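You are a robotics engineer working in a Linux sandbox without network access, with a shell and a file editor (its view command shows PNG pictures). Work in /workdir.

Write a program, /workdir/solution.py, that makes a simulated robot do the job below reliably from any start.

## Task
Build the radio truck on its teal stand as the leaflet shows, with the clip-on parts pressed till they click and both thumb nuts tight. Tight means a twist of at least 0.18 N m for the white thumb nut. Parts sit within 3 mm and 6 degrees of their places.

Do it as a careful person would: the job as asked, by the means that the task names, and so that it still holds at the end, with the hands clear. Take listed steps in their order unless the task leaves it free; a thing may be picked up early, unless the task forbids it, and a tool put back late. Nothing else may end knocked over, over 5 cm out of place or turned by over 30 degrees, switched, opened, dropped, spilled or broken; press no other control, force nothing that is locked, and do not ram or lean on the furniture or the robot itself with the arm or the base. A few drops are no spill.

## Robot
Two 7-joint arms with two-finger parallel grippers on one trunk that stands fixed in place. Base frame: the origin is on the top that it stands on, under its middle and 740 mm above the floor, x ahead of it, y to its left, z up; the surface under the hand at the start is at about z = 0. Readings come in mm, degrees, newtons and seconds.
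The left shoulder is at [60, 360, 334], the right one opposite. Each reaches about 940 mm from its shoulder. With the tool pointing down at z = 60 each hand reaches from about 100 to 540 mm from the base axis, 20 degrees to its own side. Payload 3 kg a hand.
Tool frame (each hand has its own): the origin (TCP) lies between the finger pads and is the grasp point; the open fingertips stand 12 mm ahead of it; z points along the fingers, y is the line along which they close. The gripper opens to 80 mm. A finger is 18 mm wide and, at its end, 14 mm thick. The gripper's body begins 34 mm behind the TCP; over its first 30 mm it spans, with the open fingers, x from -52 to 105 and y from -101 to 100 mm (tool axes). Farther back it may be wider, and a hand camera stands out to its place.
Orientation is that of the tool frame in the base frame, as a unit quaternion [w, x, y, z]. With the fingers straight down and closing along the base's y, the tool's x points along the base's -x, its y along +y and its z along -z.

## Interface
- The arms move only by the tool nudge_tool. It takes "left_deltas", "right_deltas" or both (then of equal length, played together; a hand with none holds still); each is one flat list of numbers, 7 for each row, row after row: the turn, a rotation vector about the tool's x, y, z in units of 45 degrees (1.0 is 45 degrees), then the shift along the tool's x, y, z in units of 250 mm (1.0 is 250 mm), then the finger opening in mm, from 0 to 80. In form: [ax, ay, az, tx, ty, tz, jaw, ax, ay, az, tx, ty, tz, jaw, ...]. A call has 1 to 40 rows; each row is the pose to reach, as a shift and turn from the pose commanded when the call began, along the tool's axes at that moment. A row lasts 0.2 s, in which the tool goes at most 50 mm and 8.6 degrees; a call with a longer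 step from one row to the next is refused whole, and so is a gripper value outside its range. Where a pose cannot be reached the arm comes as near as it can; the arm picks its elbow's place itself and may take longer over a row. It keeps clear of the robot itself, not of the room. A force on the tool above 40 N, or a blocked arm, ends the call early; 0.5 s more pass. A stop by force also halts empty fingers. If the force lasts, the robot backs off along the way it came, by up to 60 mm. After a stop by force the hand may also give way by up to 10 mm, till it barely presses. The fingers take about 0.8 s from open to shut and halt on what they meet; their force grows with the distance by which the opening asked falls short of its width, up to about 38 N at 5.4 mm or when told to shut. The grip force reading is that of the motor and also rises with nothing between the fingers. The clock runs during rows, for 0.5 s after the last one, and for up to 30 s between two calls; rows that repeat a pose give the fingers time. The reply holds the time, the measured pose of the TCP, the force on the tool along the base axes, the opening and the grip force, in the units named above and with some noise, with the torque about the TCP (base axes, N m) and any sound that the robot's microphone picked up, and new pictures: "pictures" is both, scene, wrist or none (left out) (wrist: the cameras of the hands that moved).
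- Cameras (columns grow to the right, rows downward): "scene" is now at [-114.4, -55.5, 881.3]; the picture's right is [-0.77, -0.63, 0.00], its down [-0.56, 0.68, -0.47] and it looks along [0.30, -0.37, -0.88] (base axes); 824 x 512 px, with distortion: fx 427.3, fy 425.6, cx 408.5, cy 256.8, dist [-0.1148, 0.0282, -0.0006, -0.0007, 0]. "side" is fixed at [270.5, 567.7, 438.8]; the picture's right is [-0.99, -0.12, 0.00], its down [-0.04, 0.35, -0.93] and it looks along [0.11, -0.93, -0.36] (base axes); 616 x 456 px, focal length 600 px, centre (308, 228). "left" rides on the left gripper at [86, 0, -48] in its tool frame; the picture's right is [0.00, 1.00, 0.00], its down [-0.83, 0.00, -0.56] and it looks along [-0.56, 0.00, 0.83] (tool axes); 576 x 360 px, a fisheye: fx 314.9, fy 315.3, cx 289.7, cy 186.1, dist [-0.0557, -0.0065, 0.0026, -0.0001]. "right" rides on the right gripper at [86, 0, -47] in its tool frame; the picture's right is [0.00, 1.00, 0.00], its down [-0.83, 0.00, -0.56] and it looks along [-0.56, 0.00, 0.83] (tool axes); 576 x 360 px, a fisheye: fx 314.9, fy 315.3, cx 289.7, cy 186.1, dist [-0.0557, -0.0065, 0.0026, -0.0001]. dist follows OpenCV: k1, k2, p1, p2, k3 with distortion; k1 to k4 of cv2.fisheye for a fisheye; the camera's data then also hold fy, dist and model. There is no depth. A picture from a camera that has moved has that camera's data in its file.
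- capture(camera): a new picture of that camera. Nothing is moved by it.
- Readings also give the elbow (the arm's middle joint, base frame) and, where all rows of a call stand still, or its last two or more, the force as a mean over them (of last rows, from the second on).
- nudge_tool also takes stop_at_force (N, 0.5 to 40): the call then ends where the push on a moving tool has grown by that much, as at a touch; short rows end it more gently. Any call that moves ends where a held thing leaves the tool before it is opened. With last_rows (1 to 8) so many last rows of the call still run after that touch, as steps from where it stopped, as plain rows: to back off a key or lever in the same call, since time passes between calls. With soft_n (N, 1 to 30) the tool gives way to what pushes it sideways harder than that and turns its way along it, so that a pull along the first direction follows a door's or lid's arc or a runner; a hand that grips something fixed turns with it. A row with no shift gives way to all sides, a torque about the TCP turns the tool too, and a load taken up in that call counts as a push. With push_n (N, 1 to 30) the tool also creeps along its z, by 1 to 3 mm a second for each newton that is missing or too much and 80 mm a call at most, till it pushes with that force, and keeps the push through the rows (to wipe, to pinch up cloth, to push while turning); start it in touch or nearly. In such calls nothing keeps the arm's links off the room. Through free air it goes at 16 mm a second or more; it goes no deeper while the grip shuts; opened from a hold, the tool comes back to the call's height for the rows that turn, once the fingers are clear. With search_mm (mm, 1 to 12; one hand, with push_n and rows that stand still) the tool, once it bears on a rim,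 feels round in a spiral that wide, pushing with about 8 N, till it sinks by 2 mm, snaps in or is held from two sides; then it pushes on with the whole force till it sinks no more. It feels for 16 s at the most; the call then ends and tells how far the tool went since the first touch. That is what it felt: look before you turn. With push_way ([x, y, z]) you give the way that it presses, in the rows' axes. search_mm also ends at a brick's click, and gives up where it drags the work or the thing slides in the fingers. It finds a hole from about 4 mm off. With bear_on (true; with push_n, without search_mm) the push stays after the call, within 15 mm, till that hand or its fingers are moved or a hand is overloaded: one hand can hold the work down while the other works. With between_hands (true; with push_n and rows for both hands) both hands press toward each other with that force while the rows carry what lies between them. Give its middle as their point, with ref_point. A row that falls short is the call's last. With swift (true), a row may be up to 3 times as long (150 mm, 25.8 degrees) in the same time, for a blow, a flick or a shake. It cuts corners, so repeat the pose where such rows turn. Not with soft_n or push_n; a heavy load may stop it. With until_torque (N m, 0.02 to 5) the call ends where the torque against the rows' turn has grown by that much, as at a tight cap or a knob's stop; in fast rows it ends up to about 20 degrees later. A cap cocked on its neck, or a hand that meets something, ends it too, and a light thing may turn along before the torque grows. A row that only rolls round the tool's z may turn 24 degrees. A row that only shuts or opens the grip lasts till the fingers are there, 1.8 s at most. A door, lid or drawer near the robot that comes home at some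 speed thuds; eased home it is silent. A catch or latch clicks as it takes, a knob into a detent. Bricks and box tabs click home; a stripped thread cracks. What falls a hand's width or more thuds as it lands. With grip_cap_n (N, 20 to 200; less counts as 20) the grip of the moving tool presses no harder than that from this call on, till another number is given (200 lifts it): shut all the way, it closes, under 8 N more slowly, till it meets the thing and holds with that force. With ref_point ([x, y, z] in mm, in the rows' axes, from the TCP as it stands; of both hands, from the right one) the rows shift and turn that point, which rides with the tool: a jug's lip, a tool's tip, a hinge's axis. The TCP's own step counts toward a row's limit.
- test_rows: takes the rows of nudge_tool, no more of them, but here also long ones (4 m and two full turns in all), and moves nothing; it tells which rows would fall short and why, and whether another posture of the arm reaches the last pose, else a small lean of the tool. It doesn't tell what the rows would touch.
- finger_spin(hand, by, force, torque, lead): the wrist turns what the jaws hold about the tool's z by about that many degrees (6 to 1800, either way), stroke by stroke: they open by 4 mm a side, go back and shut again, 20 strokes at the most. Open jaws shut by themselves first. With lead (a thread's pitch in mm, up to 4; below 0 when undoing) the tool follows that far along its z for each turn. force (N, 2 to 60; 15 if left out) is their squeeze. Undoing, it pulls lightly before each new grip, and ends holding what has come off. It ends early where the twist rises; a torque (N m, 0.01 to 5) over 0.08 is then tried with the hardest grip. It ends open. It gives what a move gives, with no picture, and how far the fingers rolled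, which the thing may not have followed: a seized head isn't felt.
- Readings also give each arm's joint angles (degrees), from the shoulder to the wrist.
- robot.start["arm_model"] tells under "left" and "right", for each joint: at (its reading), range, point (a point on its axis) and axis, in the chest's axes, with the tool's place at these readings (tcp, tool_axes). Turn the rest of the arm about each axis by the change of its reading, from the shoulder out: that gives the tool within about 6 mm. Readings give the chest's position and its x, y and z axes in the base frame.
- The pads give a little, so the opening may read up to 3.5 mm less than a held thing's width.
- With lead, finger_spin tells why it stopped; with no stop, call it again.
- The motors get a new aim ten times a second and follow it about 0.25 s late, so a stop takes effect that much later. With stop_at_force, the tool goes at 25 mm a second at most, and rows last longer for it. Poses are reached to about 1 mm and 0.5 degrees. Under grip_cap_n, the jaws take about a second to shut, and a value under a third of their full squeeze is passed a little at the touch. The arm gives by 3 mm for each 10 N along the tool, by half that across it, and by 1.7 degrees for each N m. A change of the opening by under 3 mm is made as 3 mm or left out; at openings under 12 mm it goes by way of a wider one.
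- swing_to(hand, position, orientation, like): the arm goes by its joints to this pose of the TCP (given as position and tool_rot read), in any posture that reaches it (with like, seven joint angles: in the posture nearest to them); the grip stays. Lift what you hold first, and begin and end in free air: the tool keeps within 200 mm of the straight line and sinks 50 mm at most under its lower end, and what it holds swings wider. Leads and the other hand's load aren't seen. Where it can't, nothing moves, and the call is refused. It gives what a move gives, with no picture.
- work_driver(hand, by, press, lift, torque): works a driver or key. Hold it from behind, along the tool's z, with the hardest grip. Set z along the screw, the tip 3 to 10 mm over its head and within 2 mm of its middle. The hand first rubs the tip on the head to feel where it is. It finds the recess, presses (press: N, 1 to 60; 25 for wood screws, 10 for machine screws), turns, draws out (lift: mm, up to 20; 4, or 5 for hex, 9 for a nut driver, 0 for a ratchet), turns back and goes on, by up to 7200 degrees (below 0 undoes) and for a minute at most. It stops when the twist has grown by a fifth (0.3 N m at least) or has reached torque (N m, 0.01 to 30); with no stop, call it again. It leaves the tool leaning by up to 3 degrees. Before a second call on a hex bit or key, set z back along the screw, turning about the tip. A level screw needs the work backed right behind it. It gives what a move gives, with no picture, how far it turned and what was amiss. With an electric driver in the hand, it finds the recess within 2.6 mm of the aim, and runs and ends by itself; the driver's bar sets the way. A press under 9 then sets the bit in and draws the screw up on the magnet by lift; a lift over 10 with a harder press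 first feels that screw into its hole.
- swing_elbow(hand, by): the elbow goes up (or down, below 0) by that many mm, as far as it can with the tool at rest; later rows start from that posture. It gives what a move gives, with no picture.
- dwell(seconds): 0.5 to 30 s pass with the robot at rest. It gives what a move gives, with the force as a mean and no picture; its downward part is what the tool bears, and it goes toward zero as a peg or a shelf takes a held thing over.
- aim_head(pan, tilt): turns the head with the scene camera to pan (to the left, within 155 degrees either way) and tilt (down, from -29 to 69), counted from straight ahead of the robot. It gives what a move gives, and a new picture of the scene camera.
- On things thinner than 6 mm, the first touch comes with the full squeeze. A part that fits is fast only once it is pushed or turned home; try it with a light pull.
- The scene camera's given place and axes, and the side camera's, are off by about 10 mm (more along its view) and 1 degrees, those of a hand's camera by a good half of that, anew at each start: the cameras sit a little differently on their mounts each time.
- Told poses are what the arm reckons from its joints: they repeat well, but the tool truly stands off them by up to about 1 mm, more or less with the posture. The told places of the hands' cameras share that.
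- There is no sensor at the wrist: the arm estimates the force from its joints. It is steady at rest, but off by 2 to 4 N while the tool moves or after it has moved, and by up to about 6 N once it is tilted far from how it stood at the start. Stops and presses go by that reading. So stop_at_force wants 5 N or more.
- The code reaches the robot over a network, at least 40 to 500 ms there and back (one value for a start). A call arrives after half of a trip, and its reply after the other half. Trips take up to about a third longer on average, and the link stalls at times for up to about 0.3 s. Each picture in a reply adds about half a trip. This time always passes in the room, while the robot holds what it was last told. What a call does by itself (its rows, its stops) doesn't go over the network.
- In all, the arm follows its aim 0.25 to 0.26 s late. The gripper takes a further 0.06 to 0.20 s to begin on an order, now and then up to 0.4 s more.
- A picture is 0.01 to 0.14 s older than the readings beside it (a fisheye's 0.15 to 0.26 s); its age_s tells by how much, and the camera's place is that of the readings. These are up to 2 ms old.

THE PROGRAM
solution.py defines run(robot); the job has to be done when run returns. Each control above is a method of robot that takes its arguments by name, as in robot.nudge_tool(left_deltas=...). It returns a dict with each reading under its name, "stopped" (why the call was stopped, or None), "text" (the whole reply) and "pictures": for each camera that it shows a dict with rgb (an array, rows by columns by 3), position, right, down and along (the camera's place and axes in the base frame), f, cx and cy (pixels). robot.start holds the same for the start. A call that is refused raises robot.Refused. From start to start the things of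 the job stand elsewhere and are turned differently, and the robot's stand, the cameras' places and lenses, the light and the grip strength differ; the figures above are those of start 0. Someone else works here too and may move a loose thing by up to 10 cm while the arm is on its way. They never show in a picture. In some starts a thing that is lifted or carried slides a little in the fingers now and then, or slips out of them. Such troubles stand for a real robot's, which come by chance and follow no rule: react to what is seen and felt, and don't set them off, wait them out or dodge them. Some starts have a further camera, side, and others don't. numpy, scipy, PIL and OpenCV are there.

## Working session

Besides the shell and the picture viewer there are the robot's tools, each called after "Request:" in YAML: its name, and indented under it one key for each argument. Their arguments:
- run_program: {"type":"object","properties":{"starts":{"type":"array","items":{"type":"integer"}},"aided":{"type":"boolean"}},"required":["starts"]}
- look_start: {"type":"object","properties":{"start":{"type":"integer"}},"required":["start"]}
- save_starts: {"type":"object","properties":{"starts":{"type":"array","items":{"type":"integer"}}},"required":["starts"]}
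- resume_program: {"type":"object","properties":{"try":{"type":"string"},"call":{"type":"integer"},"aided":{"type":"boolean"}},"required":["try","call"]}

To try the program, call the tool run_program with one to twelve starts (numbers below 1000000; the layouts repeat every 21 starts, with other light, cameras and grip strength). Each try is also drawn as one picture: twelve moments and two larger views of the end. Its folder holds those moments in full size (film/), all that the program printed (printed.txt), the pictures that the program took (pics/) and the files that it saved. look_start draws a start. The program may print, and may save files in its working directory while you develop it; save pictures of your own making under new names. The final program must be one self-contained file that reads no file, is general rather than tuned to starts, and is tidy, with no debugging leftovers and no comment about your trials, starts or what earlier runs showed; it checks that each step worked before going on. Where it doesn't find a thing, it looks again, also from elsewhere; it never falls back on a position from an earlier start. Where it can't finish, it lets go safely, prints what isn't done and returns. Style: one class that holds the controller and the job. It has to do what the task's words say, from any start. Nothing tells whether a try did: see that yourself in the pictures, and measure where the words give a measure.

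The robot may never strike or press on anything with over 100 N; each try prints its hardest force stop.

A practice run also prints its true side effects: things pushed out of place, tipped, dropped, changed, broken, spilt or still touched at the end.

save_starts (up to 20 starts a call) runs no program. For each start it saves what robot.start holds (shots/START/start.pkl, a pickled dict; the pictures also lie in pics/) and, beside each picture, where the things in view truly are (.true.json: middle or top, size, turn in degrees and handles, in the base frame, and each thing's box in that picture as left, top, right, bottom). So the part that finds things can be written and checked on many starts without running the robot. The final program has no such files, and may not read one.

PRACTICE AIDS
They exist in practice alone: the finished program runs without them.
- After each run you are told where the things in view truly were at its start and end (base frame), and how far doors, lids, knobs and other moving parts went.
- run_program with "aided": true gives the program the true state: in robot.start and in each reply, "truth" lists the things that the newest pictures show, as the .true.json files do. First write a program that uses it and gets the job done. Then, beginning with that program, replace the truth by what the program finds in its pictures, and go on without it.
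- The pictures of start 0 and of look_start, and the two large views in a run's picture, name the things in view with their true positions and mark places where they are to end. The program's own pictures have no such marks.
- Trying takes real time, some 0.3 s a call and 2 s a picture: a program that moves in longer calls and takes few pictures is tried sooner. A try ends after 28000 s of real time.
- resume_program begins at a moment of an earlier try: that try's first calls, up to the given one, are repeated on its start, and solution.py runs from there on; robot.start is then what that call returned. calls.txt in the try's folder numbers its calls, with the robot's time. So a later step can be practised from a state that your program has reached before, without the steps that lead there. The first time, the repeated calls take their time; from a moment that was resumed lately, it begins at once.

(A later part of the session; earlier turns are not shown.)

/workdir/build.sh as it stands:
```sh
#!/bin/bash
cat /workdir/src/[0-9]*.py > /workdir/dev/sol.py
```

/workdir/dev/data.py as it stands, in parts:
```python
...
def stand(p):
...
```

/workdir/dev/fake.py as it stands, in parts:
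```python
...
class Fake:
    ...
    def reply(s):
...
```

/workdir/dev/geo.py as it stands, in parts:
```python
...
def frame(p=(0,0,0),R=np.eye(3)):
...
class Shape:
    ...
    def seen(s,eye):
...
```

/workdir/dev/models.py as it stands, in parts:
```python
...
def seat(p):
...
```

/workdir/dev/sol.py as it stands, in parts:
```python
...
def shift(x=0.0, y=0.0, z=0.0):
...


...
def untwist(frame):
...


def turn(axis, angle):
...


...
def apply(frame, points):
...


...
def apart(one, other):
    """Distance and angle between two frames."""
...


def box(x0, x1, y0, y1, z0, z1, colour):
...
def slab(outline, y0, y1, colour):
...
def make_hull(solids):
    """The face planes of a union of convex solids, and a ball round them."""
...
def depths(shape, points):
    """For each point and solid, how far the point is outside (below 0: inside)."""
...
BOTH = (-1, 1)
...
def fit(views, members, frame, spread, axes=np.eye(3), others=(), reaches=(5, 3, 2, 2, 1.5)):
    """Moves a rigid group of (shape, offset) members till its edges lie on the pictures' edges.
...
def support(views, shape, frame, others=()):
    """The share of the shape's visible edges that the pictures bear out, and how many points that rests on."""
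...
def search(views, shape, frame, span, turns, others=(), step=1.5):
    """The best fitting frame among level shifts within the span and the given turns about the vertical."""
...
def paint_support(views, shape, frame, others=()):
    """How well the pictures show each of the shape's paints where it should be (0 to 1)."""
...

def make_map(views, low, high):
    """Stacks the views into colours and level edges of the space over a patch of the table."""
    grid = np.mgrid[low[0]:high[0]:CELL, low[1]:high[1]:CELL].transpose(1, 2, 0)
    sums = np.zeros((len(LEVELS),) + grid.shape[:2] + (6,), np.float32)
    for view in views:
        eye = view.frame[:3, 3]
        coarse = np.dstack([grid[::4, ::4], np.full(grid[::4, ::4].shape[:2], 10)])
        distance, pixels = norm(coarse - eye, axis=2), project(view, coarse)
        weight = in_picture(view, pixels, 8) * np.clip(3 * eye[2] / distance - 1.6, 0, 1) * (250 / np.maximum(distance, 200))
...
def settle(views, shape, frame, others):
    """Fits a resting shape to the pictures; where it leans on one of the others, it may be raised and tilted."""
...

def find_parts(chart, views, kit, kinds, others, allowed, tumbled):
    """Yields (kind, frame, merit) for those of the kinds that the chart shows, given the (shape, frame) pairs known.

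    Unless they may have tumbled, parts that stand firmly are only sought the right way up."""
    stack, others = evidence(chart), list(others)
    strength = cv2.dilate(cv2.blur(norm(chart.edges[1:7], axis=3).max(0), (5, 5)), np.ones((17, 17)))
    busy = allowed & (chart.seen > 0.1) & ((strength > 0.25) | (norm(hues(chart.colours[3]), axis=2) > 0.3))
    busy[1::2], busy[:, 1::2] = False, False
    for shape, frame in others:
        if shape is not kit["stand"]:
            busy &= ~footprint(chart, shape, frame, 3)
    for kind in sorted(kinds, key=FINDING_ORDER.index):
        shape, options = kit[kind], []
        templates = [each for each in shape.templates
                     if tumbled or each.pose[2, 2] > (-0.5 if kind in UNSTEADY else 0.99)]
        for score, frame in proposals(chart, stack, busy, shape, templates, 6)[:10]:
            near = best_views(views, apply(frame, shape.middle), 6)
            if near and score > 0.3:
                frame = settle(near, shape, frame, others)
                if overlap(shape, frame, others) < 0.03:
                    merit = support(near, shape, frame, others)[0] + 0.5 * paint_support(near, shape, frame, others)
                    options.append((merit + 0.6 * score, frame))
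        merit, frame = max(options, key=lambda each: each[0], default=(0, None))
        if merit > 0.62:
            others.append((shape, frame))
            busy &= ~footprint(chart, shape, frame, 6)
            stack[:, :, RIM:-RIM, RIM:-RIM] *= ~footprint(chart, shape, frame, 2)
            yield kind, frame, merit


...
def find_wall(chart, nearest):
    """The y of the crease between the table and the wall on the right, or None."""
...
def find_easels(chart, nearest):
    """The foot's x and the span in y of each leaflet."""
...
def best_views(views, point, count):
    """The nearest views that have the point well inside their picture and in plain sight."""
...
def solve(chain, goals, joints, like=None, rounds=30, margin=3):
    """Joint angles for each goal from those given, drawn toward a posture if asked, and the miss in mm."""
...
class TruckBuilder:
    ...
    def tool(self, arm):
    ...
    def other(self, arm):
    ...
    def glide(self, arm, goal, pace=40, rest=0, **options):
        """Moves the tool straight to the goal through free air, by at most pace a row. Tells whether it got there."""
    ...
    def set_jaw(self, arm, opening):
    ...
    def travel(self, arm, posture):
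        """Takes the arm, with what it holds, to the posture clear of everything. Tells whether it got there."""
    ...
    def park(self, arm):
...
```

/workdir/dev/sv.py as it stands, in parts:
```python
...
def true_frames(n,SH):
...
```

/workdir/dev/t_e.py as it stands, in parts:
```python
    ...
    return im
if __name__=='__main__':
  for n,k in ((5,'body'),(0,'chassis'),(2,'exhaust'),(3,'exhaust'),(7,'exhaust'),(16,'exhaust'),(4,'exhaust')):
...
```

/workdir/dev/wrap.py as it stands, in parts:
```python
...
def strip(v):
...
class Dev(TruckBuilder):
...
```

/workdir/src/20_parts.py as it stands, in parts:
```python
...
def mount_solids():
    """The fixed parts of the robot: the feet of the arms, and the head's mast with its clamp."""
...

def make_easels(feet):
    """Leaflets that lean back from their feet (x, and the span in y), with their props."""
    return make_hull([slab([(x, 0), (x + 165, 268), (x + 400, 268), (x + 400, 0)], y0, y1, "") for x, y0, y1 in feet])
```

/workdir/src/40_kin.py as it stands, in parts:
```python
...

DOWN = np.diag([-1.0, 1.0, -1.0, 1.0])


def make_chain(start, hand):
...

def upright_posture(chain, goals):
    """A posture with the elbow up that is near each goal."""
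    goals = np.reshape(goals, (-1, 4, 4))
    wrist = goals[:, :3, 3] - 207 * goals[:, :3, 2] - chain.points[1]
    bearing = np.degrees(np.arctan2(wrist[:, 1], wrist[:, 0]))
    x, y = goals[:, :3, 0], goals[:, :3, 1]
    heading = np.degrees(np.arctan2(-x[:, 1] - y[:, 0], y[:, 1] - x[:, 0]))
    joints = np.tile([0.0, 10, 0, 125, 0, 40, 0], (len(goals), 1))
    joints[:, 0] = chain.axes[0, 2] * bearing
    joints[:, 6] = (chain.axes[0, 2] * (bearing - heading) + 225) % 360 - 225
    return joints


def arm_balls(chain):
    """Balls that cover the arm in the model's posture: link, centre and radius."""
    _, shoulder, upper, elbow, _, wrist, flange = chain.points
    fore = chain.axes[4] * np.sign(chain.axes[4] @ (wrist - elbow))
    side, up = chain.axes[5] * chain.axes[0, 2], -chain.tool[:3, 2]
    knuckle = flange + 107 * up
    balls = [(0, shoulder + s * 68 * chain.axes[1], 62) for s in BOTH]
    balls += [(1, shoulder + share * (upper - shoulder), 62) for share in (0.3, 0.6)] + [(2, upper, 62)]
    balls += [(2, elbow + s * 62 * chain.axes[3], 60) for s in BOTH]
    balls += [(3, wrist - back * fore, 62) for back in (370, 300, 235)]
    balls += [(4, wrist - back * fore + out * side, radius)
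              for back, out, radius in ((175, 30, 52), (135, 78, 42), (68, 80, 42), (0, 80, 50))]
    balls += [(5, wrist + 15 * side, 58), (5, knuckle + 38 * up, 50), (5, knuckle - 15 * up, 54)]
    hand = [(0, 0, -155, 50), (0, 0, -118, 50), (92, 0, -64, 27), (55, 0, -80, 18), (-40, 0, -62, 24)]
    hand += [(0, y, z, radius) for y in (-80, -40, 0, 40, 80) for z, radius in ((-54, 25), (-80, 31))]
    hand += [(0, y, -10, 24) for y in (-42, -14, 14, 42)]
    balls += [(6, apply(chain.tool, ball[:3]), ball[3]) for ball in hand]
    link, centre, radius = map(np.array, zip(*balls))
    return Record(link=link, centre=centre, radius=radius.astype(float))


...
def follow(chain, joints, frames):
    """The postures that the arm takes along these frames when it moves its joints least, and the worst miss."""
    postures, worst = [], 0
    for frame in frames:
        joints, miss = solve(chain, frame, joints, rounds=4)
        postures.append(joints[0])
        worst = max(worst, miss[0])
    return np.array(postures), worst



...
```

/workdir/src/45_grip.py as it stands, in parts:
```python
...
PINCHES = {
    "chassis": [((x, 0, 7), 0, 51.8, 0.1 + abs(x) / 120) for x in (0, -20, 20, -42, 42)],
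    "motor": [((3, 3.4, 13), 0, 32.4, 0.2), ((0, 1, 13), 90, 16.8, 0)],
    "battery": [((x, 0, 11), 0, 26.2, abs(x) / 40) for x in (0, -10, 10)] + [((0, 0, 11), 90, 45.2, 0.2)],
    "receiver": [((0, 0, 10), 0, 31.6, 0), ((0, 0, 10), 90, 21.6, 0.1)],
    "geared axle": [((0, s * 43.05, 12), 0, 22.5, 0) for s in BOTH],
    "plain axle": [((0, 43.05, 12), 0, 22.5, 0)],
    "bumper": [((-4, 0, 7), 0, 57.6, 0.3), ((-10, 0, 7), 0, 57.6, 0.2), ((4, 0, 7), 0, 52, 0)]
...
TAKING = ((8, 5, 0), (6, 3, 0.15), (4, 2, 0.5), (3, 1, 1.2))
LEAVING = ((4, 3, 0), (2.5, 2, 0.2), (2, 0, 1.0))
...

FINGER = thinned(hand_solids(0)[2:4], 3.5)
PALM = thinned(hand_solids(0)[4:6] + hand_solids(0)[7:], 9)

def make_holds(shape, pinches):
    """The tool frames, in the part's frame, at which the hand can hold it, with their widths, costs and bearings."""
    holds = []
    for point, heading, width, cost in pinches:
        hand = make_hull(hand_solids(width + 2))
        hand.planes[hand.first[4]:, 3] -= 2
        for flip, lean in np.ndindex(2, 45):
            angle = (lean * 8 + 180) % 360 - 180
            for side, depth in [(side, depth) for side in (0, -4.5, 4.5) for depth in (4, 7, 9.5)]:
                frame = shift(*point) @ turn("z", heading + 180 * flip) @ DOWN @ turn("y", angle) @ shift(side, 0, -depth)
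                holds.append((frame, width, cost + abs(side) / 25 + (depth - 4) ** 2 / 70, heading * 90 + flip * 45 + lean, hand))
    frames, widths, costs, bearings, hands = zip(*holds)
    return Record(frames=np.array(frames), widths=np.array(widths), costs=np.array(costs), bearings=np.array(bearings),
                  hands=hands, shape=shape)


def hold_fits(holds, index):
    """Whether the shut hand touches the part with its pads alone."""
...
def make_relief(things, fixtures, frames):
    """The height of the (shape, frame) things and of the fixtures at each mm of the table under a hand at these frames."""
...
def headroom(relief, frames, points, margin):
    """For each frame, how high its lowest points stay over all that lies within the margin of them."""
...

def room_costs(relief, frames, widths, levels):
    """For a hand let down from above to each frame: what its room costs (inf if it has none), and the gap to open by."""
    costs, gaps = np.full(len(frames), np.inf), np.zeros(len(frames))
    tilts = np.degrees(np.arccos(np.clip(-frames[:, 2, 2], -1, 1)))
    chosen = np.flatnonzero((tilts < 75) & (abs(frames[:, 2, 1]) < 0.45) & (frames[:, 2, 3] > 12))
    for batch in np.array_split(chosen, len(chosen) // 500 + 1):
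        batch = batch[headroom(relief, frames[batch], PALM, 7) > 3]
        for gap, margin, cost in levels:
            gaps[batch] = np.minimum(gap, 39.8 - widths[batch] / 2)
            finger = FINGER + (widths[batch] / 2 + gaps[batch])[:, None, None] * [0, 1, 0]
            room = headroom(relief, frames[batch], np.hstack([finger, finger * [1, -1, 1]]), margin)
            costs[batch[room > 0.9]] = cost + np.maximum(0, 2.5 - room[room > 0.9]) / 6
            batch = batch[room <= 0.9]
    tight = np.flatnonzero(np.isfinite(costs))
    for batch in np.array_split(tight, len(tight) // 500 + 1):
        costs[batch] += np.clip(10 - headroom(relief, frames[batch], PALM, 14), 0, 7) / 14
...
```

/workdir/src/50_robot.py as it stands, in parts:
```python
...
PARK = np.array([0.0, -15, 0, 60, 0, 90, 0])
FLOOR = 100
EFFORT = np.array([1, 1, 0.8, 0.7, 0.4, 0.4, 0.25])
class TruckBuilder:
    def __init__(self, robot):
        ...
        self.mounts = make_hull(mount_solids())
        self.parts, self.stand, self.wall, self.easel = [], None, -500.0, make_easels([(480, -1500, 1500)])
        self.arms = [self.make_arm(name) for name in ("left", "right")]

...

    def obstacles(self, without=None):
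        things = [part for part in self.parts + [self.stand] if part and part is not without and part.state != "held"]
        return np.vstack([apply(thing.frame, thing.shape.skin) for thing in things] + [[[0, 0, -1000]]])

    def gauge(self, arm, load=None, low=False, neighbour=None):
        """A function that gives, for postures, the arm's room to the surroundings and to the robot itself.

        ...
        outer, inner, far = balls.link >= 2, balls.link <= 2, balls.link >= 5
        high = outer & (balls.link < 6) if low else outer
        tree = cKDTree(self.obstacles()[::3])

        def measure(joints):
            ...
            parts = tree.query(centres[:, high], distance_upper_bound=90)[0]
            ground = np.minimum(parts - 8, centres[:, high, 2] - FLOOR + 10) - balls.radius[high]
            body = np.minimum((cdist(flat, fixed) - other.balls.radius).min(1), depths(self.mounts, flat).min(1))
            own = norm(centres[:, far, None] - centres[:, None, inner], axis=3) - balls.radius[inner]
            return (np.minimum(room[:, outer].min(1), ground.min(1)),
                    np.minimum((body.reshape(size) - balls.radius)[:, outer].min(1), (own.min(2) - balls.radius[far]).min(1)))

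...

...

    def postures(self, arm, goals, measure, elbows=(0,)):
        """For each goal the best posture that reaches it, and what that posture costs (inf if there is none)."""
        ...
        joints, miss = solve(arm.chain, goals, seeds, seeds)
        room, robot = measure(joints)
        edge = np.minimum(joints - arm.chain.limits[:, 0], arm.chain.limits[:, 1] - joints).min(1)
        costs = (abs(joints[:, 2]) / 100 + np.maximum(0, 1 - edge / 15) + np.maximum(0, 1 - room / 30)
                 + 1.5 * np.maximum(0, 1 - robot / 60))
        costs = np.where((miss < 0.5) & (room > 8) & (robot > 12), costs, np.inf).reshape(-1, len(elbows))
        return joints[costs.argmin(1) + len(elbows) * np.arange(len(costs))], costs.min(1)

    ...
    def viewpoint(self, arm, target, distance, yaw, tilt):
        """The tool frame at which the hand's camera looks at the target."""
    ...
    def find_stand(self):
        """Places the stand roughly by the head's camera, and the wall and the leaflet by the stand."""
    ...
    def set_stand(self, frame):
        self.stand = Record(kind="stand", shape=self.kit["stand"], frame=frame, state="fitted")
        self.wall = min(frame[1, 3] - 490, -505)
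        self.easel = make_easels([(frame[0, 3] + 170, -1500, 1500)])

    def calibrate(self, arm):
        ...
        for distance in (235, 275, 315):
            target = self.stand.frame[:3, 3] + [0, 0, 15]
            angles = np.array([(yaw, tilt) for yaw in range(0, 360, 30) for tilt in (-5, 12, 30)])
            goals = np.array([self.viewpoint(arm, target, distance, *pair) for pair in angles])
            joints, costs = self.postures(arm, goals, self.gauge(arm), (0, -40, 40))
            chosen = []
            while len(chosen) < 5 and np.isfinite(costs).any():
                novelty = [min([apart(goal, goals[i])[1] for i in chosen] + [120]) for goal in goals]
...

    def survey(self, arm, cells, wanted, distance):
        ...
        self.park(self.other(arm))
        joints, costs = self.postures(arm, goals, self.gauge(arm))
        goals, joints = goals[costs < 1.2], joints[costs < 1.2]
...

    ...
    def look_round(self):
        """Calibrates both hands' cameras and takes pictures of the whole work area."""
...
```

```bash
cd /workdir; python3 - <<'E'
p='/workdir/src/45_grip.py'; s=open(p).read()
s=s.replace("[2:4], 3.5)","[2:4], 4.5)").replace("[7:], 9)","[7:], 12)")
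i=s.index("def room_costs")
s=s[:i]+'''def tilt_costs(frames):
    """What it costs that the tool leans; inf where it leans too far or its fingers would not close level."""
    tilts = np.degrees(np.arccos(np.clip(-frames[..., 2, 2], -1, 1)))
    return np.where((tilts < 75) & (abs(frames[..., 2, 1]) < 0.45) & (frames[..., 2, 3] > 12), (tilts / 50) ** 2, np.inf)


def room_costs(relief, frames, widths, levels):
    """For a hand let down from above to each frame: what its room costs (inf if it has none), and the gap to open by."""
    size, widths = frames.shape[:-2], np.broadcast_to(widths, frames.shape[:-2]).ravel()
    frames = frames.reshape(-1, 4, 4)
    costs, gaps = np.full(len(frames), np.inf), np.zeros(len(frames))
    chosen = np.flatnonzero(np.isfinite(tilt_costs(frames)))
    for gap, margin, cost in levels:
        gaps[chosen] = np.minimum(gap, 39.8 - widths[chosen] / 2)
        finger = FINGER + (widths[chosen] / 2 + gaps[chosen])[:, None, None] * [0, 1, 0]
        room = headroom(relief, frames[chosen], np.hstack([finger, finger * [1, -1, 1]]), margin)
        costs[chosen[room > 0.9]] = cost + np.maximum(0, 2.5 - room[room > 0.9]) / 6
        chosen = chosen[room <= 0.9]
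    chosen = np.flatnonzero(np.isfinite(costs))
    room = headroom(relief, frames[chosen], PALM, 8)
    costs[chosen] += np.where(room > 3, np.maximum(0, 12 - room) / 18, np.inf)
    return (costs + tilt_costs(frames)).reshape(size), gaps.reshape(size)
'''
open(p,'w').write(s)

p='/workdir/src/50_robot.py'; s=open(p).read()
s=s.replace('''        self.parts, self.stand, self.wall, self.easel = [], None, -500.0, make_easels([(480, -1500, 1500)])
''','''        self.holds = {kind: make_holds(self.kit[kind], pinches) for kind, pinches in PINCHES.items()}
        self.parts, self.stand = [], None
        self.set_room(-500, [(480, -1500, 1500)], 2000)
''')
s=s.replace('''        self.wall = min(frame[1, 3] - 490, -505)
        self.easel = make_easels([(frame[0, 3] + 170, -1500, 1500)])
''','''        self.set_room(min(frame[1, 3] - 490, -505), [(frame[0, 3] + 170, -1500, 1500)], frame[1, 3] + 365)

    def set_room(self, wall, feet, border):
        """Sets the y of the wall, the feet of the leaflets and the y from which on the table belongs to other work."""
        self.wall, self.border, self.easel = wall, border, make_hull(easel_solids(feet))
        self.fixtures = make_hull(mount_solids() + easel_solids(feet) + [box(-900, 1500, wall - 900, wall, 0, 390, ""),
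                                                                         box(150, 1500, border, border + 900, 0, 30, "")])
''')
s=s.replace('''    def obstacles(self, without=None):
        things = [part for part in self.parts + [self.stand] if part and part is not without and part.state != "held"]
        return np.vstack([apply(thing.frame, thing.shape.skin) for thing in things] + [[[0, 0, -1000]]])
''','''    def things(self, *without):
        """The (shape, frame) pairs of the stand and of the parts that lie about or are fitted."""
        return [(part.shape, part.frame) for part in self.parts + [self.stand]
                if part and part.state in ("loose", "fitted") and not any(part is each for each in without)]
''')
s=s.replace('''        tree = cKDTree(self.obstacles()[::3])
''','''        tree = cKDTree(np.vstack([apply(frame, shape.skin[::5]) for shape, frame in self.things()] + [[0, 0, -1000]]))
''')
s=s.replace('''            return (np.minimum(room[:, outer].min(1), ground.min(1)),''','''            return (np.minimum(room[:, high].min(1), ground.min(1)),''')
s=s.replace('''centres[:, high, 2] - FLOOR + 10) - balls.radius[high]''','''centres[:, high, 2] - (20 if low else FLOOR)) - balls.radius[high]''')
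s=s.replace("FLOOR = 100","FLOOR = 90")
s=s.replace("high = outer & (balls.link < 6) if low else outer","high = outer & ((balls.link < 6) | (balls.radius > 45)) if low else outer")
open(p,'w').write(s)
p='/workdir/src/20_parts.py'; s=open(p).read()
s=s.replace('''def make_easels(feet):''','''def easel_solids(feet):''').replace('''    return make_hull([slab([(x, 0), (x + 165, 268), (x + 400, 268), (x + 400, 0)], y0, y1, "") for x, y0, y1 in feet])''','''    return [slab([(x, 0), (x + 165, 268), (x + 400, 268), (x + 400, 0)], y0, y1, "") for x, y0, y1 in feet]


# In the leaflet's order: each part, what it goes on, and where on that.
STEPS = (("chassis", "stand", (0, 0, 33.5)), ("motor", "chassis", (-57.6, 0, 8)), ("battery", "chassis", (-9.7, 0, 8)),
         ("receiver", "chassis", (37, 0, 8)), ("geared axle", "chassis", (-72, 0, 19)), ("plain axle", "chassis", (72, 0, 19)),
         ("bumper", "chassis", (-110, 0, 8)), ("bull bar", "chassis", (110, 0, 8)), ("body", "chassis", (0, 0, 24)),
         ("spare wheel", "body", (-90, 0, 13.8)), ("nut", "chassis", (-90, 0, 55.7)), ("nut", "chassis", (90, 0, 55)),
         ("roll bar", "body", (-48, 0, 13.8)), ("seat", "body", (-9.6, 0, 15.5)), ("exhaust", "body", (53.2, -16, 31)),
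         ("aerial", "body", (53.2, 16, 31)), ("cab", "body", (1, 0, 13.8)), ("beacon", "cab", (0, -15.8, 48.3)),
         ("beacon", "cab", (0, 15.8, 48.3)))''')
open(p,'w').write(s)
E
cat > src/60_plan.py <<'E'

    # ------------------------------------------------------------ planning a move

    def approach(self, arm, frames, costs, load=None, neighbour=None):
        """The best way down to one of the tool frames: its index, cost, lowest posture and hovering posture; or None."""
        chosen = np.flatnonzero(np.isfinite(costs))
        low, high = self.gauge(arm, None, True, neighbour), self.gauge(arm, load, False, neighbour)
        joints, extra = self.postures(arm, frames[chosen], low, (0, -35, 35, -70, 70))
        extra += costs[chosen]
        for best in np.argsort(extra)[:np.isfinite(extra).sum()][:4]:
            line, miss = follow(arm.chain, joints[best], [shift(z=rise) @ frames[chosen[best]] for rise in range(15, 220, 15)])
            fine = np.cumprod((miss < 0.5) & (low(line)[0] > 5) & (low(line)[1] > 10))
            hovers = np.flatnonzero(fine * (high(line)[0] > 12) * (np.arange(len(line)) > 2))
            if len(hovers):
                return Record(index=chosen[best], cost=extra[best], posture=joints[best], hover=line[hovers[0]])
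        return None

    def plan(self, part, targets, arms, around=None, there=None):
        """The cheapest way for one of the arms to take the part and to put it at one of the targets, or None.

        around and there are the things that stand round it and round the targets, if not those that stand now."""
        holds, best = self.holds[part.kind], None
        picks, places = part.frame @ part.shape.symmetries[:, None] @ holds.frames, targets[:, None] @ holds.frames
        bounds = holds.costs + tilt_costs(picks).min(0) + tilt_costs(places).min(0)
        around = make_relief(self.things() if around is None else around, self.fixtures, picks[:, ::7].reshape(-1, 4, 4))
        there = make_relief(self.things(part) if there is None else there, self.fixtures, places[:, ::7].reshape(-1, 4, 4))
        for bearing in dict.fromkeys(holds.bearings[np.argsort(bounds)[:np.isfinite(bounds).sum()]]):
            group = np.flatnonzero((holds.bearings == bearing) & np.isfinite(bounds))
            if best and bounds[group].min() > best.cost - 0.35:
                break
            taking, gaps = room_costs(around, picks[:, group], holds.widths[group], TAKING)
            leaving, slacks = room_costs(there, places[:, group], holds.widths[group], LEAVING)
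            costs = holds.costs[group] + taking.min(0) + leaving.min(0)
            chosen = next((i for i in np.argsort(costs) if np.isfinite(costs[i]) and hold_fits(holds, group[i])), None)
            for arm in arms if chosen is not None and not (best and costs[chosen] > best.cost - 0.2) else ():
                index = group[chosen]
                load = part.shape, inv(holds.frames[index])
                pick = self.approach(arm, picks[:, index], taking[:, chosen], load, PARK)
                place = pick and self.approach(arm, places[:, index], leaving[:, chosen], load, PARK)
                if place and not (best and holds.costs[index] + pick.cost + place.cost > best.cost):
                    best = Record(arm=arm, cost=holds.costs[index] + pick.cost + place.cost, pick=pick, place=place,
                                  spin=part.shape.symmetries[pick.index], hold=holds.frames[index], width=holds.widths[index],
                                  target=targets[place.index], gap=gaps[pick.index, chosen], slack=slacks[place.index, chosen])
        return best
E
python3 - <<'E'
p='/workdir/src/40_kin.py'; s=open(p).read()
s=s.replace('''when it moves its joints least, and the worst miss."""
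    postures, worst = [], 0''','''when it moves its joints least, and its misses."""
    postures, misses = [], []''').replace('''        worst = max(worst, miss[0])
    return np.array(postures), worst''','''        misses.append(miss[0])
    return np.array(postures), np.array(misses)''')
open(p,'w').write(s)
E
./build.sh; cd dev; cat > t_plan.py <<'E'
from sv import *
from fake import Fake
import sys
def setup(n):
    b=TruckBuilder(Fake(n)); b.find_stand(); x,y=b.stand.frame[:2,3]
    x=275 if x<312 else 325; y=round(y/50)*50; b.set_stand(shift(x,y)@turn('z',-90))
    TF=true_frames(n,b.kit); P=np.array([T[:2,3] for k,T in TF]); far=P[P[:,0]>x+185,1]-y
    lo=max([-215]+[v+35 for v in far if v<0]); hi=min([215]+[v-35 for v in far if v>0])
    b.set_room(y-540,[(x+190,y+lo,y+hi),(x+190,y+385,y+900)],y+365)
    b.parts=[Record(kind=k,shape=b.kit[k],frame=T,state='loose') for k,T in TF]
    for a in b.arms: b.robot.q[a.name]=PARK.copy()
    b.state.update(b.robot.reply())
    return b
if __name__=='__main__':
  for n in map(int,sys.argv[1:]):
    b=setup(n); F={'stand':b.stand.frame}; out=[]; t0=time.time()
    for k,par,p in STEPS:
        T=F[par]@shift(*p); F[k]=T
        part=next((q for q in b.parts if q.kind==k and q.state=='loose'),None)
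        if part is None: part=Record(kind=k,shape=b.kit[k],frame=shift(b.stand.frame[0,3]-120,b.stand.frame[1,3]*0.3+150),state='loose'); b.parts.append(part)
        t=time.time(); pl=b.plan(part,T@part.shape.symmetries,b.arms)
        out.append('%s %s'%(k[:5],'%s%.1f'%(pl.arm.name[0],pl.cost) if pl else '--')+('(%.0fs)'%(time.time()-t) if time.time()-t>8 else ''))
        part.frame,part.state=T,'fitted'
    print(n,b.stand.frame[:2,3],'%.0fs'%(time.time()-t0),'|'.join(out),flush=True)
E
(timeout 560 python3 t_plan.py 0 1 > /tmp/a.txt 2>&1 &  timeout 560 python3 t_plan.py 3 6 > /tmp/b.txt 2>&1; wait); cat /tmp/a.txt /tmp/b.txt
```

```text
0 [ 325. -300.] 40s chass --|motor l1.5|batte --|recei --|geare --|plain l2.4(11s)|bumpe --|bull  r2.4|body r1.9|spare l0.3|nut --|nut l1.7|roll  --|seat --|exhau --|aeria l0.2|cab l2.1|beaco --|beaco --
1 [325.   0.] 34s chass l2.2|motor l1.5|batte --|recei --|geare r1.6|plain r2.3(11s)|bumpe --|bull  --|body l0.5|spare r1.0|nut l1.0|nut l1.7|roll  --|seat --|exhau --|aeria l0.2|cab r0.6|beaco r0.4|beaco r0.4
3 [275.   0.] 35s chass l1.0|motor --|batte l0.6|recei --|geare r2.9(14s)|plain r2.0(8s)|bumpe r0.7|bull  --|body l0.1|spare r0.3|nut --|nut l0.4|roll  --|seat --|exhau --|aeria l0.2|cab r1.8|beaco r0.5|beaco r0.5
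6 [ 275. -250.] 43s chass --|motor l1.5|batte --|recei --|geare l3.0(9s)|plain l1.8|bumpe l1.8|bull  --|body --|spare l0.3|nut r3.8|nut --|roll  --|seat --|exhau --|aeria l0.4|cab --|beaco l1.8|beaco l1.8
```

```bash
cd /workdir/dev; cat > t_why.py <<'E'
from t_plan import *
def why(b,part,targets,around=None,there=None):
    h=b.holds[part.kind]; picks,places=part.frame@part.shape.symmetries[:,None]@h.frames,targets[:,None]@h.frames
    bd=h.costs+tilt_costs(picks).min(0)+tilt_costs(places).min(0); g=np.argsort(bd)[:min(np.isfinite(bd).sum(),150)]
    A=make_relief(b.things() if around is None else around,b.fixtures,picks[:,::7].reshape(-1,4,4)); B=make_relief(b.things(part) if there is None else there,b.fixtures,places[:,::7].reshape(-1,4,4))
    t,_=room_costs(A,picks[:,g],h.widths[g],TAKING); l,_=room_costs(B,places[:,g],h.widths[g],LEAVING); f=np.array([hold_fits(h,i) for i in g])
    ft,fl=np.isfinite(t).any(0),np.isfinite(l).any(0); ok=np.flatnonzero(ft&fl&f); s=''
    for a in b.arms:
        s+=' %s pick %d place %d'%(a.name,sum(b.approach(a,picks[:,g[i]],t[:,i],None,PARK) is not None for i in ok[:8]),sum(b.approach(a,places[:,g[i]],l[:,i],None,PARK) is not None for i in ok[:8]))
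    print(' ',part.kind,part.frame[:3,3].round(),'n',len(g),'take',ft.sum(),'leave',fl.sum(),'fits',f.sum(),'all',len(ok),s,flush=True)
if __name__=='__main__':
    n=int(sys.argv[1]); b=setup(n); F={'stand':b.stand.frame}
    for k,par,p in STEPS:
        T=F[par]@shift(*p); F[k]=T
        part=next((q for q in b.parts if q.kind==k and q.state=='loose'),None)
        if part is None: continue
        if k in sys.argv[2:]: why(b,part,T@part.shape.symmetries)
        part.frame,part.state=T,'fitted'
E
python3 t_why.py 1 battery receiver bumper seat motor 'plain axle'; python3 t_why.py 3 motor receiver nut seat 'geared axle';  python3 t_why.py 6 chassis body nut cab;  python3 t_why.py 0 chassis nut 'geared axle' bumper
```

```text
  motor [426.  59.   0.] n 150 take 53 leave 6 fits 150 all 5  left pick 5 place 5 right pick 5 place 5
  battery [469. 296.  -0.] n 150 take 20 leave 16 fits 150 all 0  left pick 0 place 0 right pick 0 place 0
  receiver [214.  17.   0.] n 150 take 6 leave 18 fits 150 all 0  left pick 0 place 0 right pick 0 place 0
  plain axle [124. 156.  28.] n 150 take 2 leave 27 fits 2 all 0  left pick 0 place 0 right pick 0 place 0
  bumper [ 332. -166.    0.] n 150 take 5 leave 11 fits 128 all 0  left pick 0 place 0 right pick 0 place 0
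  seat [243. -71.   0.] n 150 take 0 leave 54 fits 146 all 0  left pick 0 place 0 right pick 0 place 0
  motor [86. 38.  0.] n 150 take 0 leave 6 fits 150 all 0  left pick 0 place 0 right pick 0 place 0
  receiver [471.  98.   0.] n 150 take 0 leave 18 fits 150 all 0  left pick 0 place 0 right pick 0 place 0
  geared axle [220. 255.  28.] n 150 take 0 leave 13 fits 0 all 0  left pick 0 place 0 right pick 0 place 0
  nut [113. -71.   0.] n 150 take 0 leave 72 fits 150 all 0  left pick 0 place 0 right pick 0 place 0
  nut [388. 154.   0.] n 150 take 76 leave 72 fits 150 all 72  left pick 8 place 8 right pick 8 place 8
  seat [340. -95.   0.] n 150 take 0 leave 54 fits 146 all 0  left pick 0 place 0 right pick 0 place 0
  chassis [ 202. -655.    0.] n 150 take 32 leave 150 fits 81 all 32  left pick 0 place 8 right pick 6 place 0
  body [ 291. -528.    0.] n 150 take 99 leave 128 fits 144 all 87  left pick 0 place 8 right pick 4 place 0
  nut [  99. -521.    0.] n 150 take 76 leave 72 fits 150 all 72  left pick 0 place 8 right pick 0 place 4
  nut [ 178. -265.    0.] n 150 take 2 leave 72 fits 150 all 2  left pick 0 place 2 right pick 0 place 0
  chassis [ 148. -654.    0.] n 150 take 42 leave 92 fits 81 all 25  left pick 0 place 8 right pick 3 place 0
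  geared axle [ 355. -148.   28.] n 150 take 0 leave 12 fits 0 all 0  left pick 0 place 0 right pick 0 place 0
  bumper [ 398. -396.    0.] n 150 take 0 leave 0 fits 128 all 0  left pick 0 place 0 right pick 0 place 0
  nut [ 200. -397.    0.] n 150 take 24 leave 72 fits 150 all 24  left pick 0 place 8 right pick 0 place 8
  nut [ 465. -383.    0.] n 150 take 28 leave 72 fits 150 all 26  left pick 0 place 8 right pick 8 place 0
```

```bash
cd /workdir/dev; cat > t_reach.py <<'E'
from t_plan import *
b=setup(6); b.parts=[]; a=b.arms[1]; m=b.gauge(a,None,True,PARK); print(a.chain.limits.T)
rng=np.random.default_rng(0)
for p,yaw in (((275,-250,50),90),((275,-360,60),90),((275,-360,60),270),((275,-340,105),90),((200,-397,15),0),((200,-397,15),90),((178,-265,15),0),((99,-521,15),0),((250,-360,15),0)):
    G=shift(*p)@turn('z',yaw)@DOWN; q0=rng.uniform(a.chain.limits[:,0],a.chain.limits[:,1],(600,7))
    q,miss=solve(a.chain,np.repeat(G[None],600,0),q0,rounds=50); room,rob=m(q); ok=(miss<0.5)
    good=ok&(room>8); i=np.argsort(-np.where(good,np.minimum(rob,60),-999)+abs(q[:,2])/20)[:2]
    j,c=b.postures(a,G,m,(0,-35,35,-70,70))
    print(p,yaw,'r=%.0f'%norm(np.array(p[:2])-[60,-360]),'ok',ok.sum(),'good',(good&(rob>12)).sum(),'mine %.1f'%c[0],*[(q[k].round(),round(rob[k]),round(room[k])) for k in i])
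E
python3 t_reach.py
```

```text
[[-164.  -99. -164.    6. -164.  -33. -209.]
 [ 164.   99.  164.  174.  164.  179.  119.]]
(275, -250, 50) 90 r=242 ok 52 good 52 mine inf (array([  36.,   16.,  -15.,  153., -161.,  -12.,   93.]), 79, 98) (array([  36.,   16.,  -15.,  153., -161.,  -12.,   93.]), 79, 98)
(275, -360, 60) 90 r=215 ok 75 good 75 mine inf (array([-12.,  12.,  19., 158., 161., -12., 115.]), 42, 108) (array([-12.,  12.,  19., 158., 161., -12., 115.]), 42, 108)
(275, -360, 60) 270 r=215 ok 67 good 67 mine inf (array([-12.,  12.,  19., 158., 161., -12., -65.]), 42, 108) (array([  12.,   12.,  -19.,  158., -161.,  -12., -115.]), 42, 108)
(275, -340, 105) 90 r=216 ok 29 good 29 mine inf (array([-104.,   -9.,  101.,  159., -156.,  -21.,   64.]), 42, 153) (array([-104.,   -9.,  101.,  159., -156.,  -21.,   64.]), 42, 153)
(200, -397, 15) 0 r=145 ok 54 good 0 mine inf (array([   3.,   17.,   -5.,  167.,  161.,    5., -163.]), -35, 63) (array([   3.,   17.,   -5.,  167.,  161.,    5., -163.]), -35, 63)
(200, -397, 15) 90 r=145 ok 104 good 0 mine inf (array([  3.,  17.,  -5., 167., 161.,   5., 107.]), -28, 63) (array([  3.,  17.,  -5., 167., 161.,   5., 107.]), -28, 63)
(178, -265, 15) 0 r=151 ok 89 good 0 mine inf (array([  55.,   18.,   -4.,  166.,  161.,    4., -110.]), -1, 63) (array([  55.,   18.,   -4.,  166.,  161.,    4., -110.]), -1, 63)
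(99, -521, 15) 0 r=166 ok 56 good 0 mine inf (array([ -89.,   18.,    2.,  164., -161.,    2.,   74.]), -8, 63) (array([ -89.,   18.,    2.,  164., -161.,    2.,   74.]), -8, 63)
(250, -360, 15) 0 r=190 ok 47 good 0 mine inf (array([  12.,   19.,    0.,  161.,  153.,   -0., -141.]), 2, 63) (array([  12.,   19.,    0.,  161.,  153.,   -0., -141.]), 2, 63)
```

```bash
cd /workdir; python3 - <<'E'
p='/workdir/src/40_kin.py'; s=open(p).read()
i=s.index("def upright_posture"); j=s.index("def arm_balls")
s=s[:i]+'''def seed_postures(chain, goals, styles):
    """For each goal and style (the elbow's swing, and the wrist's roll), a posture that is near the goal."""
    goals, (elbows, rolls) = np.repeat(goals, len(styles), 0), np.tile(styles, (len(goals), 1)).T
    wrist = goals[:, :3, 3] - 207 * goals[:, :3, 2] - chain.points[1]
    bearing = np.degrees(np.arctan2(wrist[:, 1], wrist[:, 0]))
    x, y = goals[:, :3, 0], goals[:, :3, 1]
    heading = np.degrees(np.arctan2(-x[:, 1] - y[:, 0], y[:, 1] - x[:, 0]))
    joints = np.where(rolls[:, None] == 0, [0.0, 10, 0, 125, 0, 40, 0], [0.0, 14, 0, 155, 0, -10, 0])
    joints[:, 0], joints[:, 2], joints[:, 4] = chain.axes[0, 2] * bearing - 0.8 * elbows, elbows, rolls
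    joints[:, 6] = (chain.axes[0, 2] * (bearing - heading) - rolls + 225) % 360 - 225
    return joints


'''+s[j:]
s=s.replace('''DOWN = np.diag([-1.0, 1.0, -1.0, 1.0])
''','''DOWN = np.diag([-1.0, 1.0, -1.0, 1.0])
STYLES = ((0, 0), (-35, 0), (35, 0), (-70, 0), (70, 0), (20, 145), (-20, -145), (45, 100), (-45, -100))
''')
open(p,'w').write(s)
p='/workdir/src/50_robot.py'; s=open(p).read()
i=s.index("    def postures("); j=s.index("        room, robot = measure(joints)")
s=s[:i]+'''    def postures(self, arm, goals, measure, styles=STYLES):
        """For each goal the best posture that reaches it, and what that posture costs (inf if there is none)."""
        goals = np.reshape(goals, (-1, 4, 4))
        seeds = seed_postures(arm.chain, goals, styles)
        joints, miss = solve(arm.chain, np.repeat(goals, len(styles), 0), seeds, seeds, margin=5)
'''+s[j:]
s=s.replace("costs = (abs(joints[:, 2]) / 100 +","costs = (abs(joints[:, 2]) / 100 + (joints[:, 4] / 220) ** 2 +")
s=s.replace("reshape(-1, len(elbows))","reshape(-1, len(styles))").replace("len(elbows) * np.arange","len(styles) * np.arange")
s=s.replace("self.gauge(arm), (0, -40, 40))","self.gauge(arm), STYLES[:3])").replace("joints, costs = self.postures(arm, goals, self.gauge(arm))","joints, costs = self.postures(arm, goals, self.gauge(arm), STYLES[:1])")
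s=s.replace('''            target = self.stand.frame[:3, 3] + [0, 0, 15]
            angles = np.array([(yaw, tilt) for yaw in range(0, 360, 30) for tilt in (-5, 12, 30)])
            goals = np.array([self.viewpoint(arm, target, distance, *pair) for pair in angles])
''','''            target = self.stand.frame[:3, 3] + [0, 0, 15]
            goals = np.array([self.viewpoint(arm, target, distance, yaw, tilt) @ shift(y=self.dice.choice(BOTH) * distance / 4)
                              for yaw in range(0, 360, 30) for tilt in (-5, 12, 30)])
''').replace("while len(chosen) < 5 and","while len(chosen) < 6 and")
open(p,'w').write(s)
p='/workdir/src/60_plan.py'; s=open(p).read()
s=s.replace("low, (0, -35, 35, -70, 70))","low)")
open(p,'w').write(s)
p='/workdir/src/45_grip.py'; s=open(p).read()
s=s.replace("((0, s * 43.05, 12)","((0, s * 43.05, 19)").replace("((0, 43.05, 12)","((0, 43.05, 19)")
s=s.replace("for flip, lean in np.ndindex(2, 45):","for flip, lean in np.ndindex(2, 1 if rolls else 45):")
s=s.replace('''    holds = []
    for point''','''    holds, rolls = [], np.allclose(shape.symmetries[1 % len(shape.symmetries)], turn("y", 15))
    for point''')
open(p,'w').write(s)
E
./build.sh; cd dev; sed -i 's/,(0,-35,35,-70,70))/)/; s/,\*\[(q\[k\].*/,j[0].round())/; s/600/6/g' t_reach.py; python3 t_reach.py; cd ..; cat > solution.py <<'E'
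import sys; sys.path.insert(0,'/workdir/dev')
from wrap import *
def run(robot):
    b=Dev(robot); b.find_stand(); s0=b.stand.frame; vs=b.look_round()
    print(''.join(b.trace),'%.0f s'%(time.time()-b.t0))
    for a in b.arms: print(a.name,untwist(a.correction),untwist(a.stand))
    pickle.dump(dict(views=[strip(v) for v in vs],truth=b.truth,stand=[a.stand for a in b.arms],corr=[a.correction for a in b.arms],scene=robot.start['pictures']['scene']),open('survey.pkl','wb'))
E
df -h /workdir | tail -1; du -sh runs
```

```text
[[-164.  -99. -164.    6. -164.  -33. -209.]
 [ 164.   99.  164.  174.  164.  179.  119.]]
(275, -250, 50) 90 r=242 ok 0 good 0 mine 0.9 [  40.   16.  -22.  154. -152.  -13.   81.]
(275, -360, 60) 90 r=215 ok 0 good 0 mine 1.7 [  37.   13.  -53.  164. -125.  -13.   20.]
(275, -360, 60) 270 r=215 ok 0 good 0 mine 1.7 [-37.  13.  53. 164. 125. -13. -20.]
(275, -340, 105) 90 r=216 ok 0 good 0 mine inf [  5. -94.   0. 169.   0.  76. -85.]
(200, -397, 15) 0 r=145 ok 1 good 0 mine inf [-15. -94.  -0. 169.  -0.  85. -15.]
(200, -397, 15) 90 r=145 ok 2 good 0 mine inf [ -15.  -94.   -0.  169.   -0.   85. -105.]
(178, -265, 15) 0 r=151 ok 2 good 0 mine inf [ 39. -94.  -0. 169.  -0.  84.  39.]
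(99, -521, 15) 0 r=166 ok 1 good 0 mine inf [-76. -94.  -0. 169.  -0.  81. -76.]
(250, -360, 15) 0 r=190 ok 2 good 0 mine inf [  0. -94.   0. 169.   0.  77.   0.]
/dev/vda        252G  2.8G   79G   4% /
596M	runs
```

```bash
cd /workdir; python3 - <<'E'
p='/workdir/src/35_detect.py'; s=open(p).read()
s=s.replace('''def make_map(views, low, high):''','''def merit_of(views, shape, frame, others):
    return support(views, shape, frame, others)[0] + 0.5 * paint_support(views, shape, frame, others)


def make_map(views, low, high):''')
s=s.replace('''                    merit = support(near, shape, frame, others)[0] + 0.5 * paint_support(near, shape, frame, others)
                    options.append((merit + 0.6 * score, frame))''','''                    options.append((merit_of(near, shape, frame, others) + 0.6 * score, frame))''')
s=s.replace('''            others.append((shape, frame))
            busy &=''','''            frame = pin_down(best_views(views, apply(frame, shape.middle), 8), shape, frame, others, shape.radius / 6)
            others.append((shape, frame))
            busy &=''')
s=s.replace('''def find_parts(''','''def pin_down(views, shape, frame, others, span):
    """The best fit of a resting shape near the frame, either way round."""
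    middle = shift(*apply(frame, shape.middle))
    others = [(other, place) for other, place in others
              if norm(apply(place, other.middle) - middle[:3, 3]) < other.radius + shape.radius + 70]
    upright = shape.symmetries[:, :3, :3] @ frame[2, :3] @ frame[2, :3] > 0.98
    step = min(6, 150 / shape.radius)
    turns = [(0,)] if upright.sum() > 2 else [(angle - step, angle, angle + step) for angle in (0, 180)[:3 - upright.sum()]]
    options = [frame] + [search(views, shape, frame, span, each, others) for each in turns]
    options = [settle(views, shape, option, others) for option in options]
    return max(options, key=lambda option: merit_of(views, shape, option, others))


def find_parts(''')
open(p,'w').write(s)
E
cat > src/55_find.py <<'E'

    # ------------------------------------------------------------ keeping track of the parts

    def open_table(self, chart, border):
        points = np.dstack([chart.grid, np.full(chart.seen.shape, 5)])
        free = depths(self.easel, points.reshape(-1, 3)).min(1).reshape(chart.seen.shape) > 0
        return free & (points[..., 1] > self.wall - 10) & (points[..., 1] < border)

    def assign(self, chart, views, parts, border, tumbled):
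        """Gives the lost parts the places at which the chart shows them."""
        kinds, allowed = [part.kind for part in parts], self.open_table(chart, border)
        for kind, frame, _ in find_parts(chart, views, self.kit, kinds, self.things(), allowed, tumbled):
            part = next(part for part in parts if part.kind == kind and part.state == "lost")
            part.frame, part.state = frame, "loose"
            part.views = best_views(views, apply(frame, part.shape.middle), 5)

    def take_stock(self):
        """Finds the wall, the leaflets and the parts."""
        views = self.look_round()
        x, y = self.stand.frame[:2, 3]
        chart = make_map(views, (-30, y - 620), (x + 340, y + 470))
        self.set_room(find_wall(chart, y - 450) or self.wall, find_easels(chart, x + 150) or [(x + 170, -1500, 1500)], self.border)
        for kind, carrier, place in STEPS:
            carrier = next(part for part in self.parts + [self.stand] if part.kind == carrier)
            self.parts.append(Record(kind=kind, shape=self.kit[kind], carrier=carrier, seat=shift(*place), state="lost"))
        self.assign(chart, views, self.parts, self.border - 15, False)

    def check_place(self, part, view):
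        """Refits a loose part to a new picture. Tells whether it still lies about where it was thought to."""
        others = self.things(part)
        frame = pin_down([view], part.shape, part.frame, others, 6)
        merit = merit_of([view], part.shape, frame, others)
        views = part.views + [view]
        if merit_of(part.views, part.shape, frame, others) > merit_of(part.views, part.shape, part.frame, others) - 0.25:
            frame = pin_down(views, part.shape, frame, others, 1.5)
        else:
            views = [view]
        self.note("place", part.kind, merit, untwist(inv(part.frame) @ frame), len(views))
        if merit < 0.4:
            return False
        part.frame, part.views = frame, views
        return True

    def check_grip(self, arm, view):
        """Refits the held part to a new picture, and tells how well the picture bears that out."""
        part, axes = arm.load, view.tool[:3, :3]
        members = [(part.shape, part.grip_offset)] if False else [(part.shape, inv(part.grip))]
        frame = fit([view], members, view.tool, (1.5, 0.5, 1, 0.7, 3, 0.7), axes, self.things(), (4, 3, 2, 2, 1.5))
        self.note("grip", untwist(inv(view.tool) @ frame), support([view], part.shape, frame @ members[0][1], self.things()))
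        part.grip = part.grip @ inv(frame) @ view.tool
        return support([view], part.shape, view.tool @ inv(part.grip), self.things())[0]

    def check_carrier(self, carrier, views):
        """Refits the stand or a fitted part, with all that is clipped to it, to the pictures."""
        group = [carrier] + [part for part in self.parts if part.state == "fitted" and part.carrier is carrier
                             and part.kind in STUDDED]
        members = [(part.shape, inv(carrier.frame) @ part.frame) for part in group]
        frame = fit(views, members, carrier.frame, (1.5, 1.5, 0.7, 0.3, 0.3, 0.7), others=self.things(*group))
        self.note("carrier", untwist(inv(carrier.frame) @ frame), support(views, carrier.shape, frame, self.things(carrier)))
        change = frame @ inv(carrier.frame)
        for part in self.parts + [self.stand]:
            if part.state == "fitted":
                part.frame = change @ part.frame
E
sed -i 's/members = \[(part.shape, part.grip_offset)\] if False else /members = /' src/55_find.py
cat > src/70_handle.py <<'E'

    # ------------------------------------------------------------ taking and leaving parts

    def rise(self, arm, height):
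        return self.glide(arm, shift(z=max(0, height - arm.aim[2, 3])) @ arm.aim)

    def holding(self, arm):
        return arm.load is not None and abs(self.state[arm.name + "_gripper_width"] - arm.load.width + 1) < 3

    def take(self, part, plan):
        """Looks at the part again, grips it as planned and lifts it. Tells whether it hangs in the hand."""
        arm = plan.arm
        self.park(self.other(arm))
        if not self.travel(arm, plan.pick.hover):
            return False
        top, planned = arm.aim[2, 3], part.frame @ plan.spin @ plan.hold
        arm.jaw = plan.width + 2 * plan.gap
        for height in (40, 0):
            view = self.look(arm)
            if not self.check_place(part, view):
                part.state = "lost"
            goal = part.frame @ plan.spin @ plan.hold
            gentle = {} if height else {"stop_at_force": 12}
            if (part.state == "lost" or max(np.divide(apart(planned, goal), (4, 10))) > 1
                    or not self.glide(arm, shift(z=height) @ goal, rest=2, **gentle)):
                self.rise(arm, top)
                return False
        part.grip, part.width = plan.hold, plan.width
        part.state, arm.load = "held", part
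        self.set_jaw(arm, 0)
        self.note("shut", self.state[arm.name + "_gripper_width"], plan.width, untwist(inv(goal) @ self.tool(arm)))
        if not self.holding(arm):
            part.state, arm.load = "loose", None
            self.set_jaw(arm, plan.width + 2 * plan.gap)
        self.glide(arm, shift(z=12) @ arm.aim, pace=6)
        self.rise(arm, top)
        return self.holding(arm)

    def let_go(self, arm, slack, top, state):
        part, arm.load = arm.load, None
        part.frame, part.state, part.views = self.tool(arm) @ inv(part.grip), state, []
        self.set_jaw(arm, part.width + 2 * slack)
        self.glide(arm, shift(z=15) @ arm.aim, pace=8)
        self.rise(arm, top)
E
python3 - <<'E'
p='/workdir/src/20_parts.py'; s=open(p).read()
s=s.rstrip('\n')+'''
STUDDED = ("motor", "receiver", "bumper", "bull bar", "roll bar", "seat", "exhaust", "aerial", "beacon")
'''
open(p,'w').write(s)
E
./build.sh; cat > dev/wrap.py <<'E'
"development wrapper: logs calls and pictures"
from sol import *
import pickle,time,traceback,copy,glob
np.set_printoptions(suppress=True,precision=2,linewidth=200)
def strip(v):
    return Record(**{k:x for k,x in vars(v).items() if k not in('smooth','fields')})
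def dress(v):
    v.smooth=cv2.GaussianBlur(v.rgb.astype(np.float32),(0,0),0.6); v.fields={}; return v
def fmt(x):
    if isinstance(x,(float,np.floating)): return '%.2f'%x
    if isinstance(x,(tuple,list,np.ndarray)): return '['+' '.join(('%.1f'%y if len(x)>2 else fmt(y)) if isinstance(y,(float,np.floating)) else fmt(y) for y in x)+']'
    return str(x)
class Dev(TruckBuilder):
    quiet=()
    def __init__(s,robot):
        s.t0=time.time(); s.n=0; s.trace=[]; s.truth=[]; s.views=[]
        super().__init__(robot)
    def note(s,*a):
        if a[0] not in s.quiet: print(s.n,*map(fmt,a))
    def call(s,control,**k):
        try: r=super().call(control,**k)
        except s.robot.Refused as e:
            s.trace.append('x'); print('  refused',control,k.get('hand'),str(e)[:150]); raise
        s.n+=1; s.trace.append(control[0] if k.get('pictures','none')=='none' else 'P')
        if r.get('truth'): s.truth=r['truth']
        if r['stopped']: print(s.n,'  stopped',control,r['stopped'])
        for l in r['text'].splitlines():
            if l.startswith('heard'): print(s.n,'  ',l)
        return r
    def look(s,arm):
        v=super().look(arm); v.hand=arm.name; v.n=s.n; w=strip(v)
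        w.things=[(p.kind,p.frame.copy() if p.state!='held' else s.tool([a for a in s.arms if a.load is p][0])@inv(p.grip),p.state) for p in s.parts+[s.stand] if p.state!='lost']
        s.views.append(w); return v
    def save(s):
        parts=[{k:(x if k!='views' else [strip(v) for v in x]) for k,x in vars(p).items() if k not in('shape','carrier')} for p in s.parts]
        arms=[dict(jaw=a.jaw,correction=a.correction,aim=a.aim,camera=a.camera,load=[i for i,p in enumerate(s.parts) if p is a.load]) for a in s.arms]
        pickle.dump(dict(n=s.n,parts=parts,arms=arms,stand=s.stand.frame,room=(s.wall,s.border,s.easel,s.fixtures),extra=getattr(s,'extra',None)),open('state%d.pkl'%s.n,'wb'))
    def load(s,run,n):
        d=pickle.load(open(glob.glob(f'/workdir/runs/{run}*/state{n}.pkl')[0],'rb')); s.n=d['n']; s.set_stand(d['stand']); s.wall,s.border,s.easel,s.fixtures=d['room']; s.extra=d['extra']
        for p,(kind,carrier,place) in zip(d['parts'],STEPS):
            q=Record(**p); q.shape=s.kit[kind]; q.carrier=next(x for x in s.parts+[s.stand] if x.kind==carrier); q.seat=shift(*place); q.views=[dress(v) for v in p.get('views',[])]; s.parts.append(q)
        for a,x in zip(s.arms,d['arms']):
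            vars(a).update(x); a.load=s.parts[x['load'][0]] if x['load'] else None
    def finish(s):
        pickle.dump(s.views,open('views.pkl','wb')); print('calls',s.n,'%.0f s'%(time.time()-s.t0))
    def part(s,kind,i=0): return [p for p in s.parts if p.kind==kind][i]
    def force(s,arm): return np.array(s.state[arm.name+'_contact_force'],float)
def runner(body,cls=Dev):
    def run(robot):
        b=cls(robot)
        try: body(b)
        except Exception: print(traceback.format_exc()[-900:])
        b.finish()
    return run
E
cat > solution.py <<'E'
import sys; sys.path.insert(0,'/workdir/dev')
from wrap import *
def body(b):
    b.find_stand(); b.take_stock(); b.save()
    for a in b.arms: print(a.name,untwist(a.correction),untwist(a.stand))
    print([(p.kind[:4],*p.frame[:2,3].round().astype(int).tolist()) if p.state!='lost' else p.kind for p in b.parts])
    p=b.parts[0]; pl=b.plan(p,p.carrier.frame@p.seat@p.shape.symmetries,b.arms); print(pl.arm.name,pl.cost,untwist(pl.hold))
    print(b.take(p,pl)); b.extra=Record(**{k:(v if k!='arm' else v.name) for k,v in vars(pl).items()}); b.save()
run=runner(body)
E
```

```text
(no output)
```

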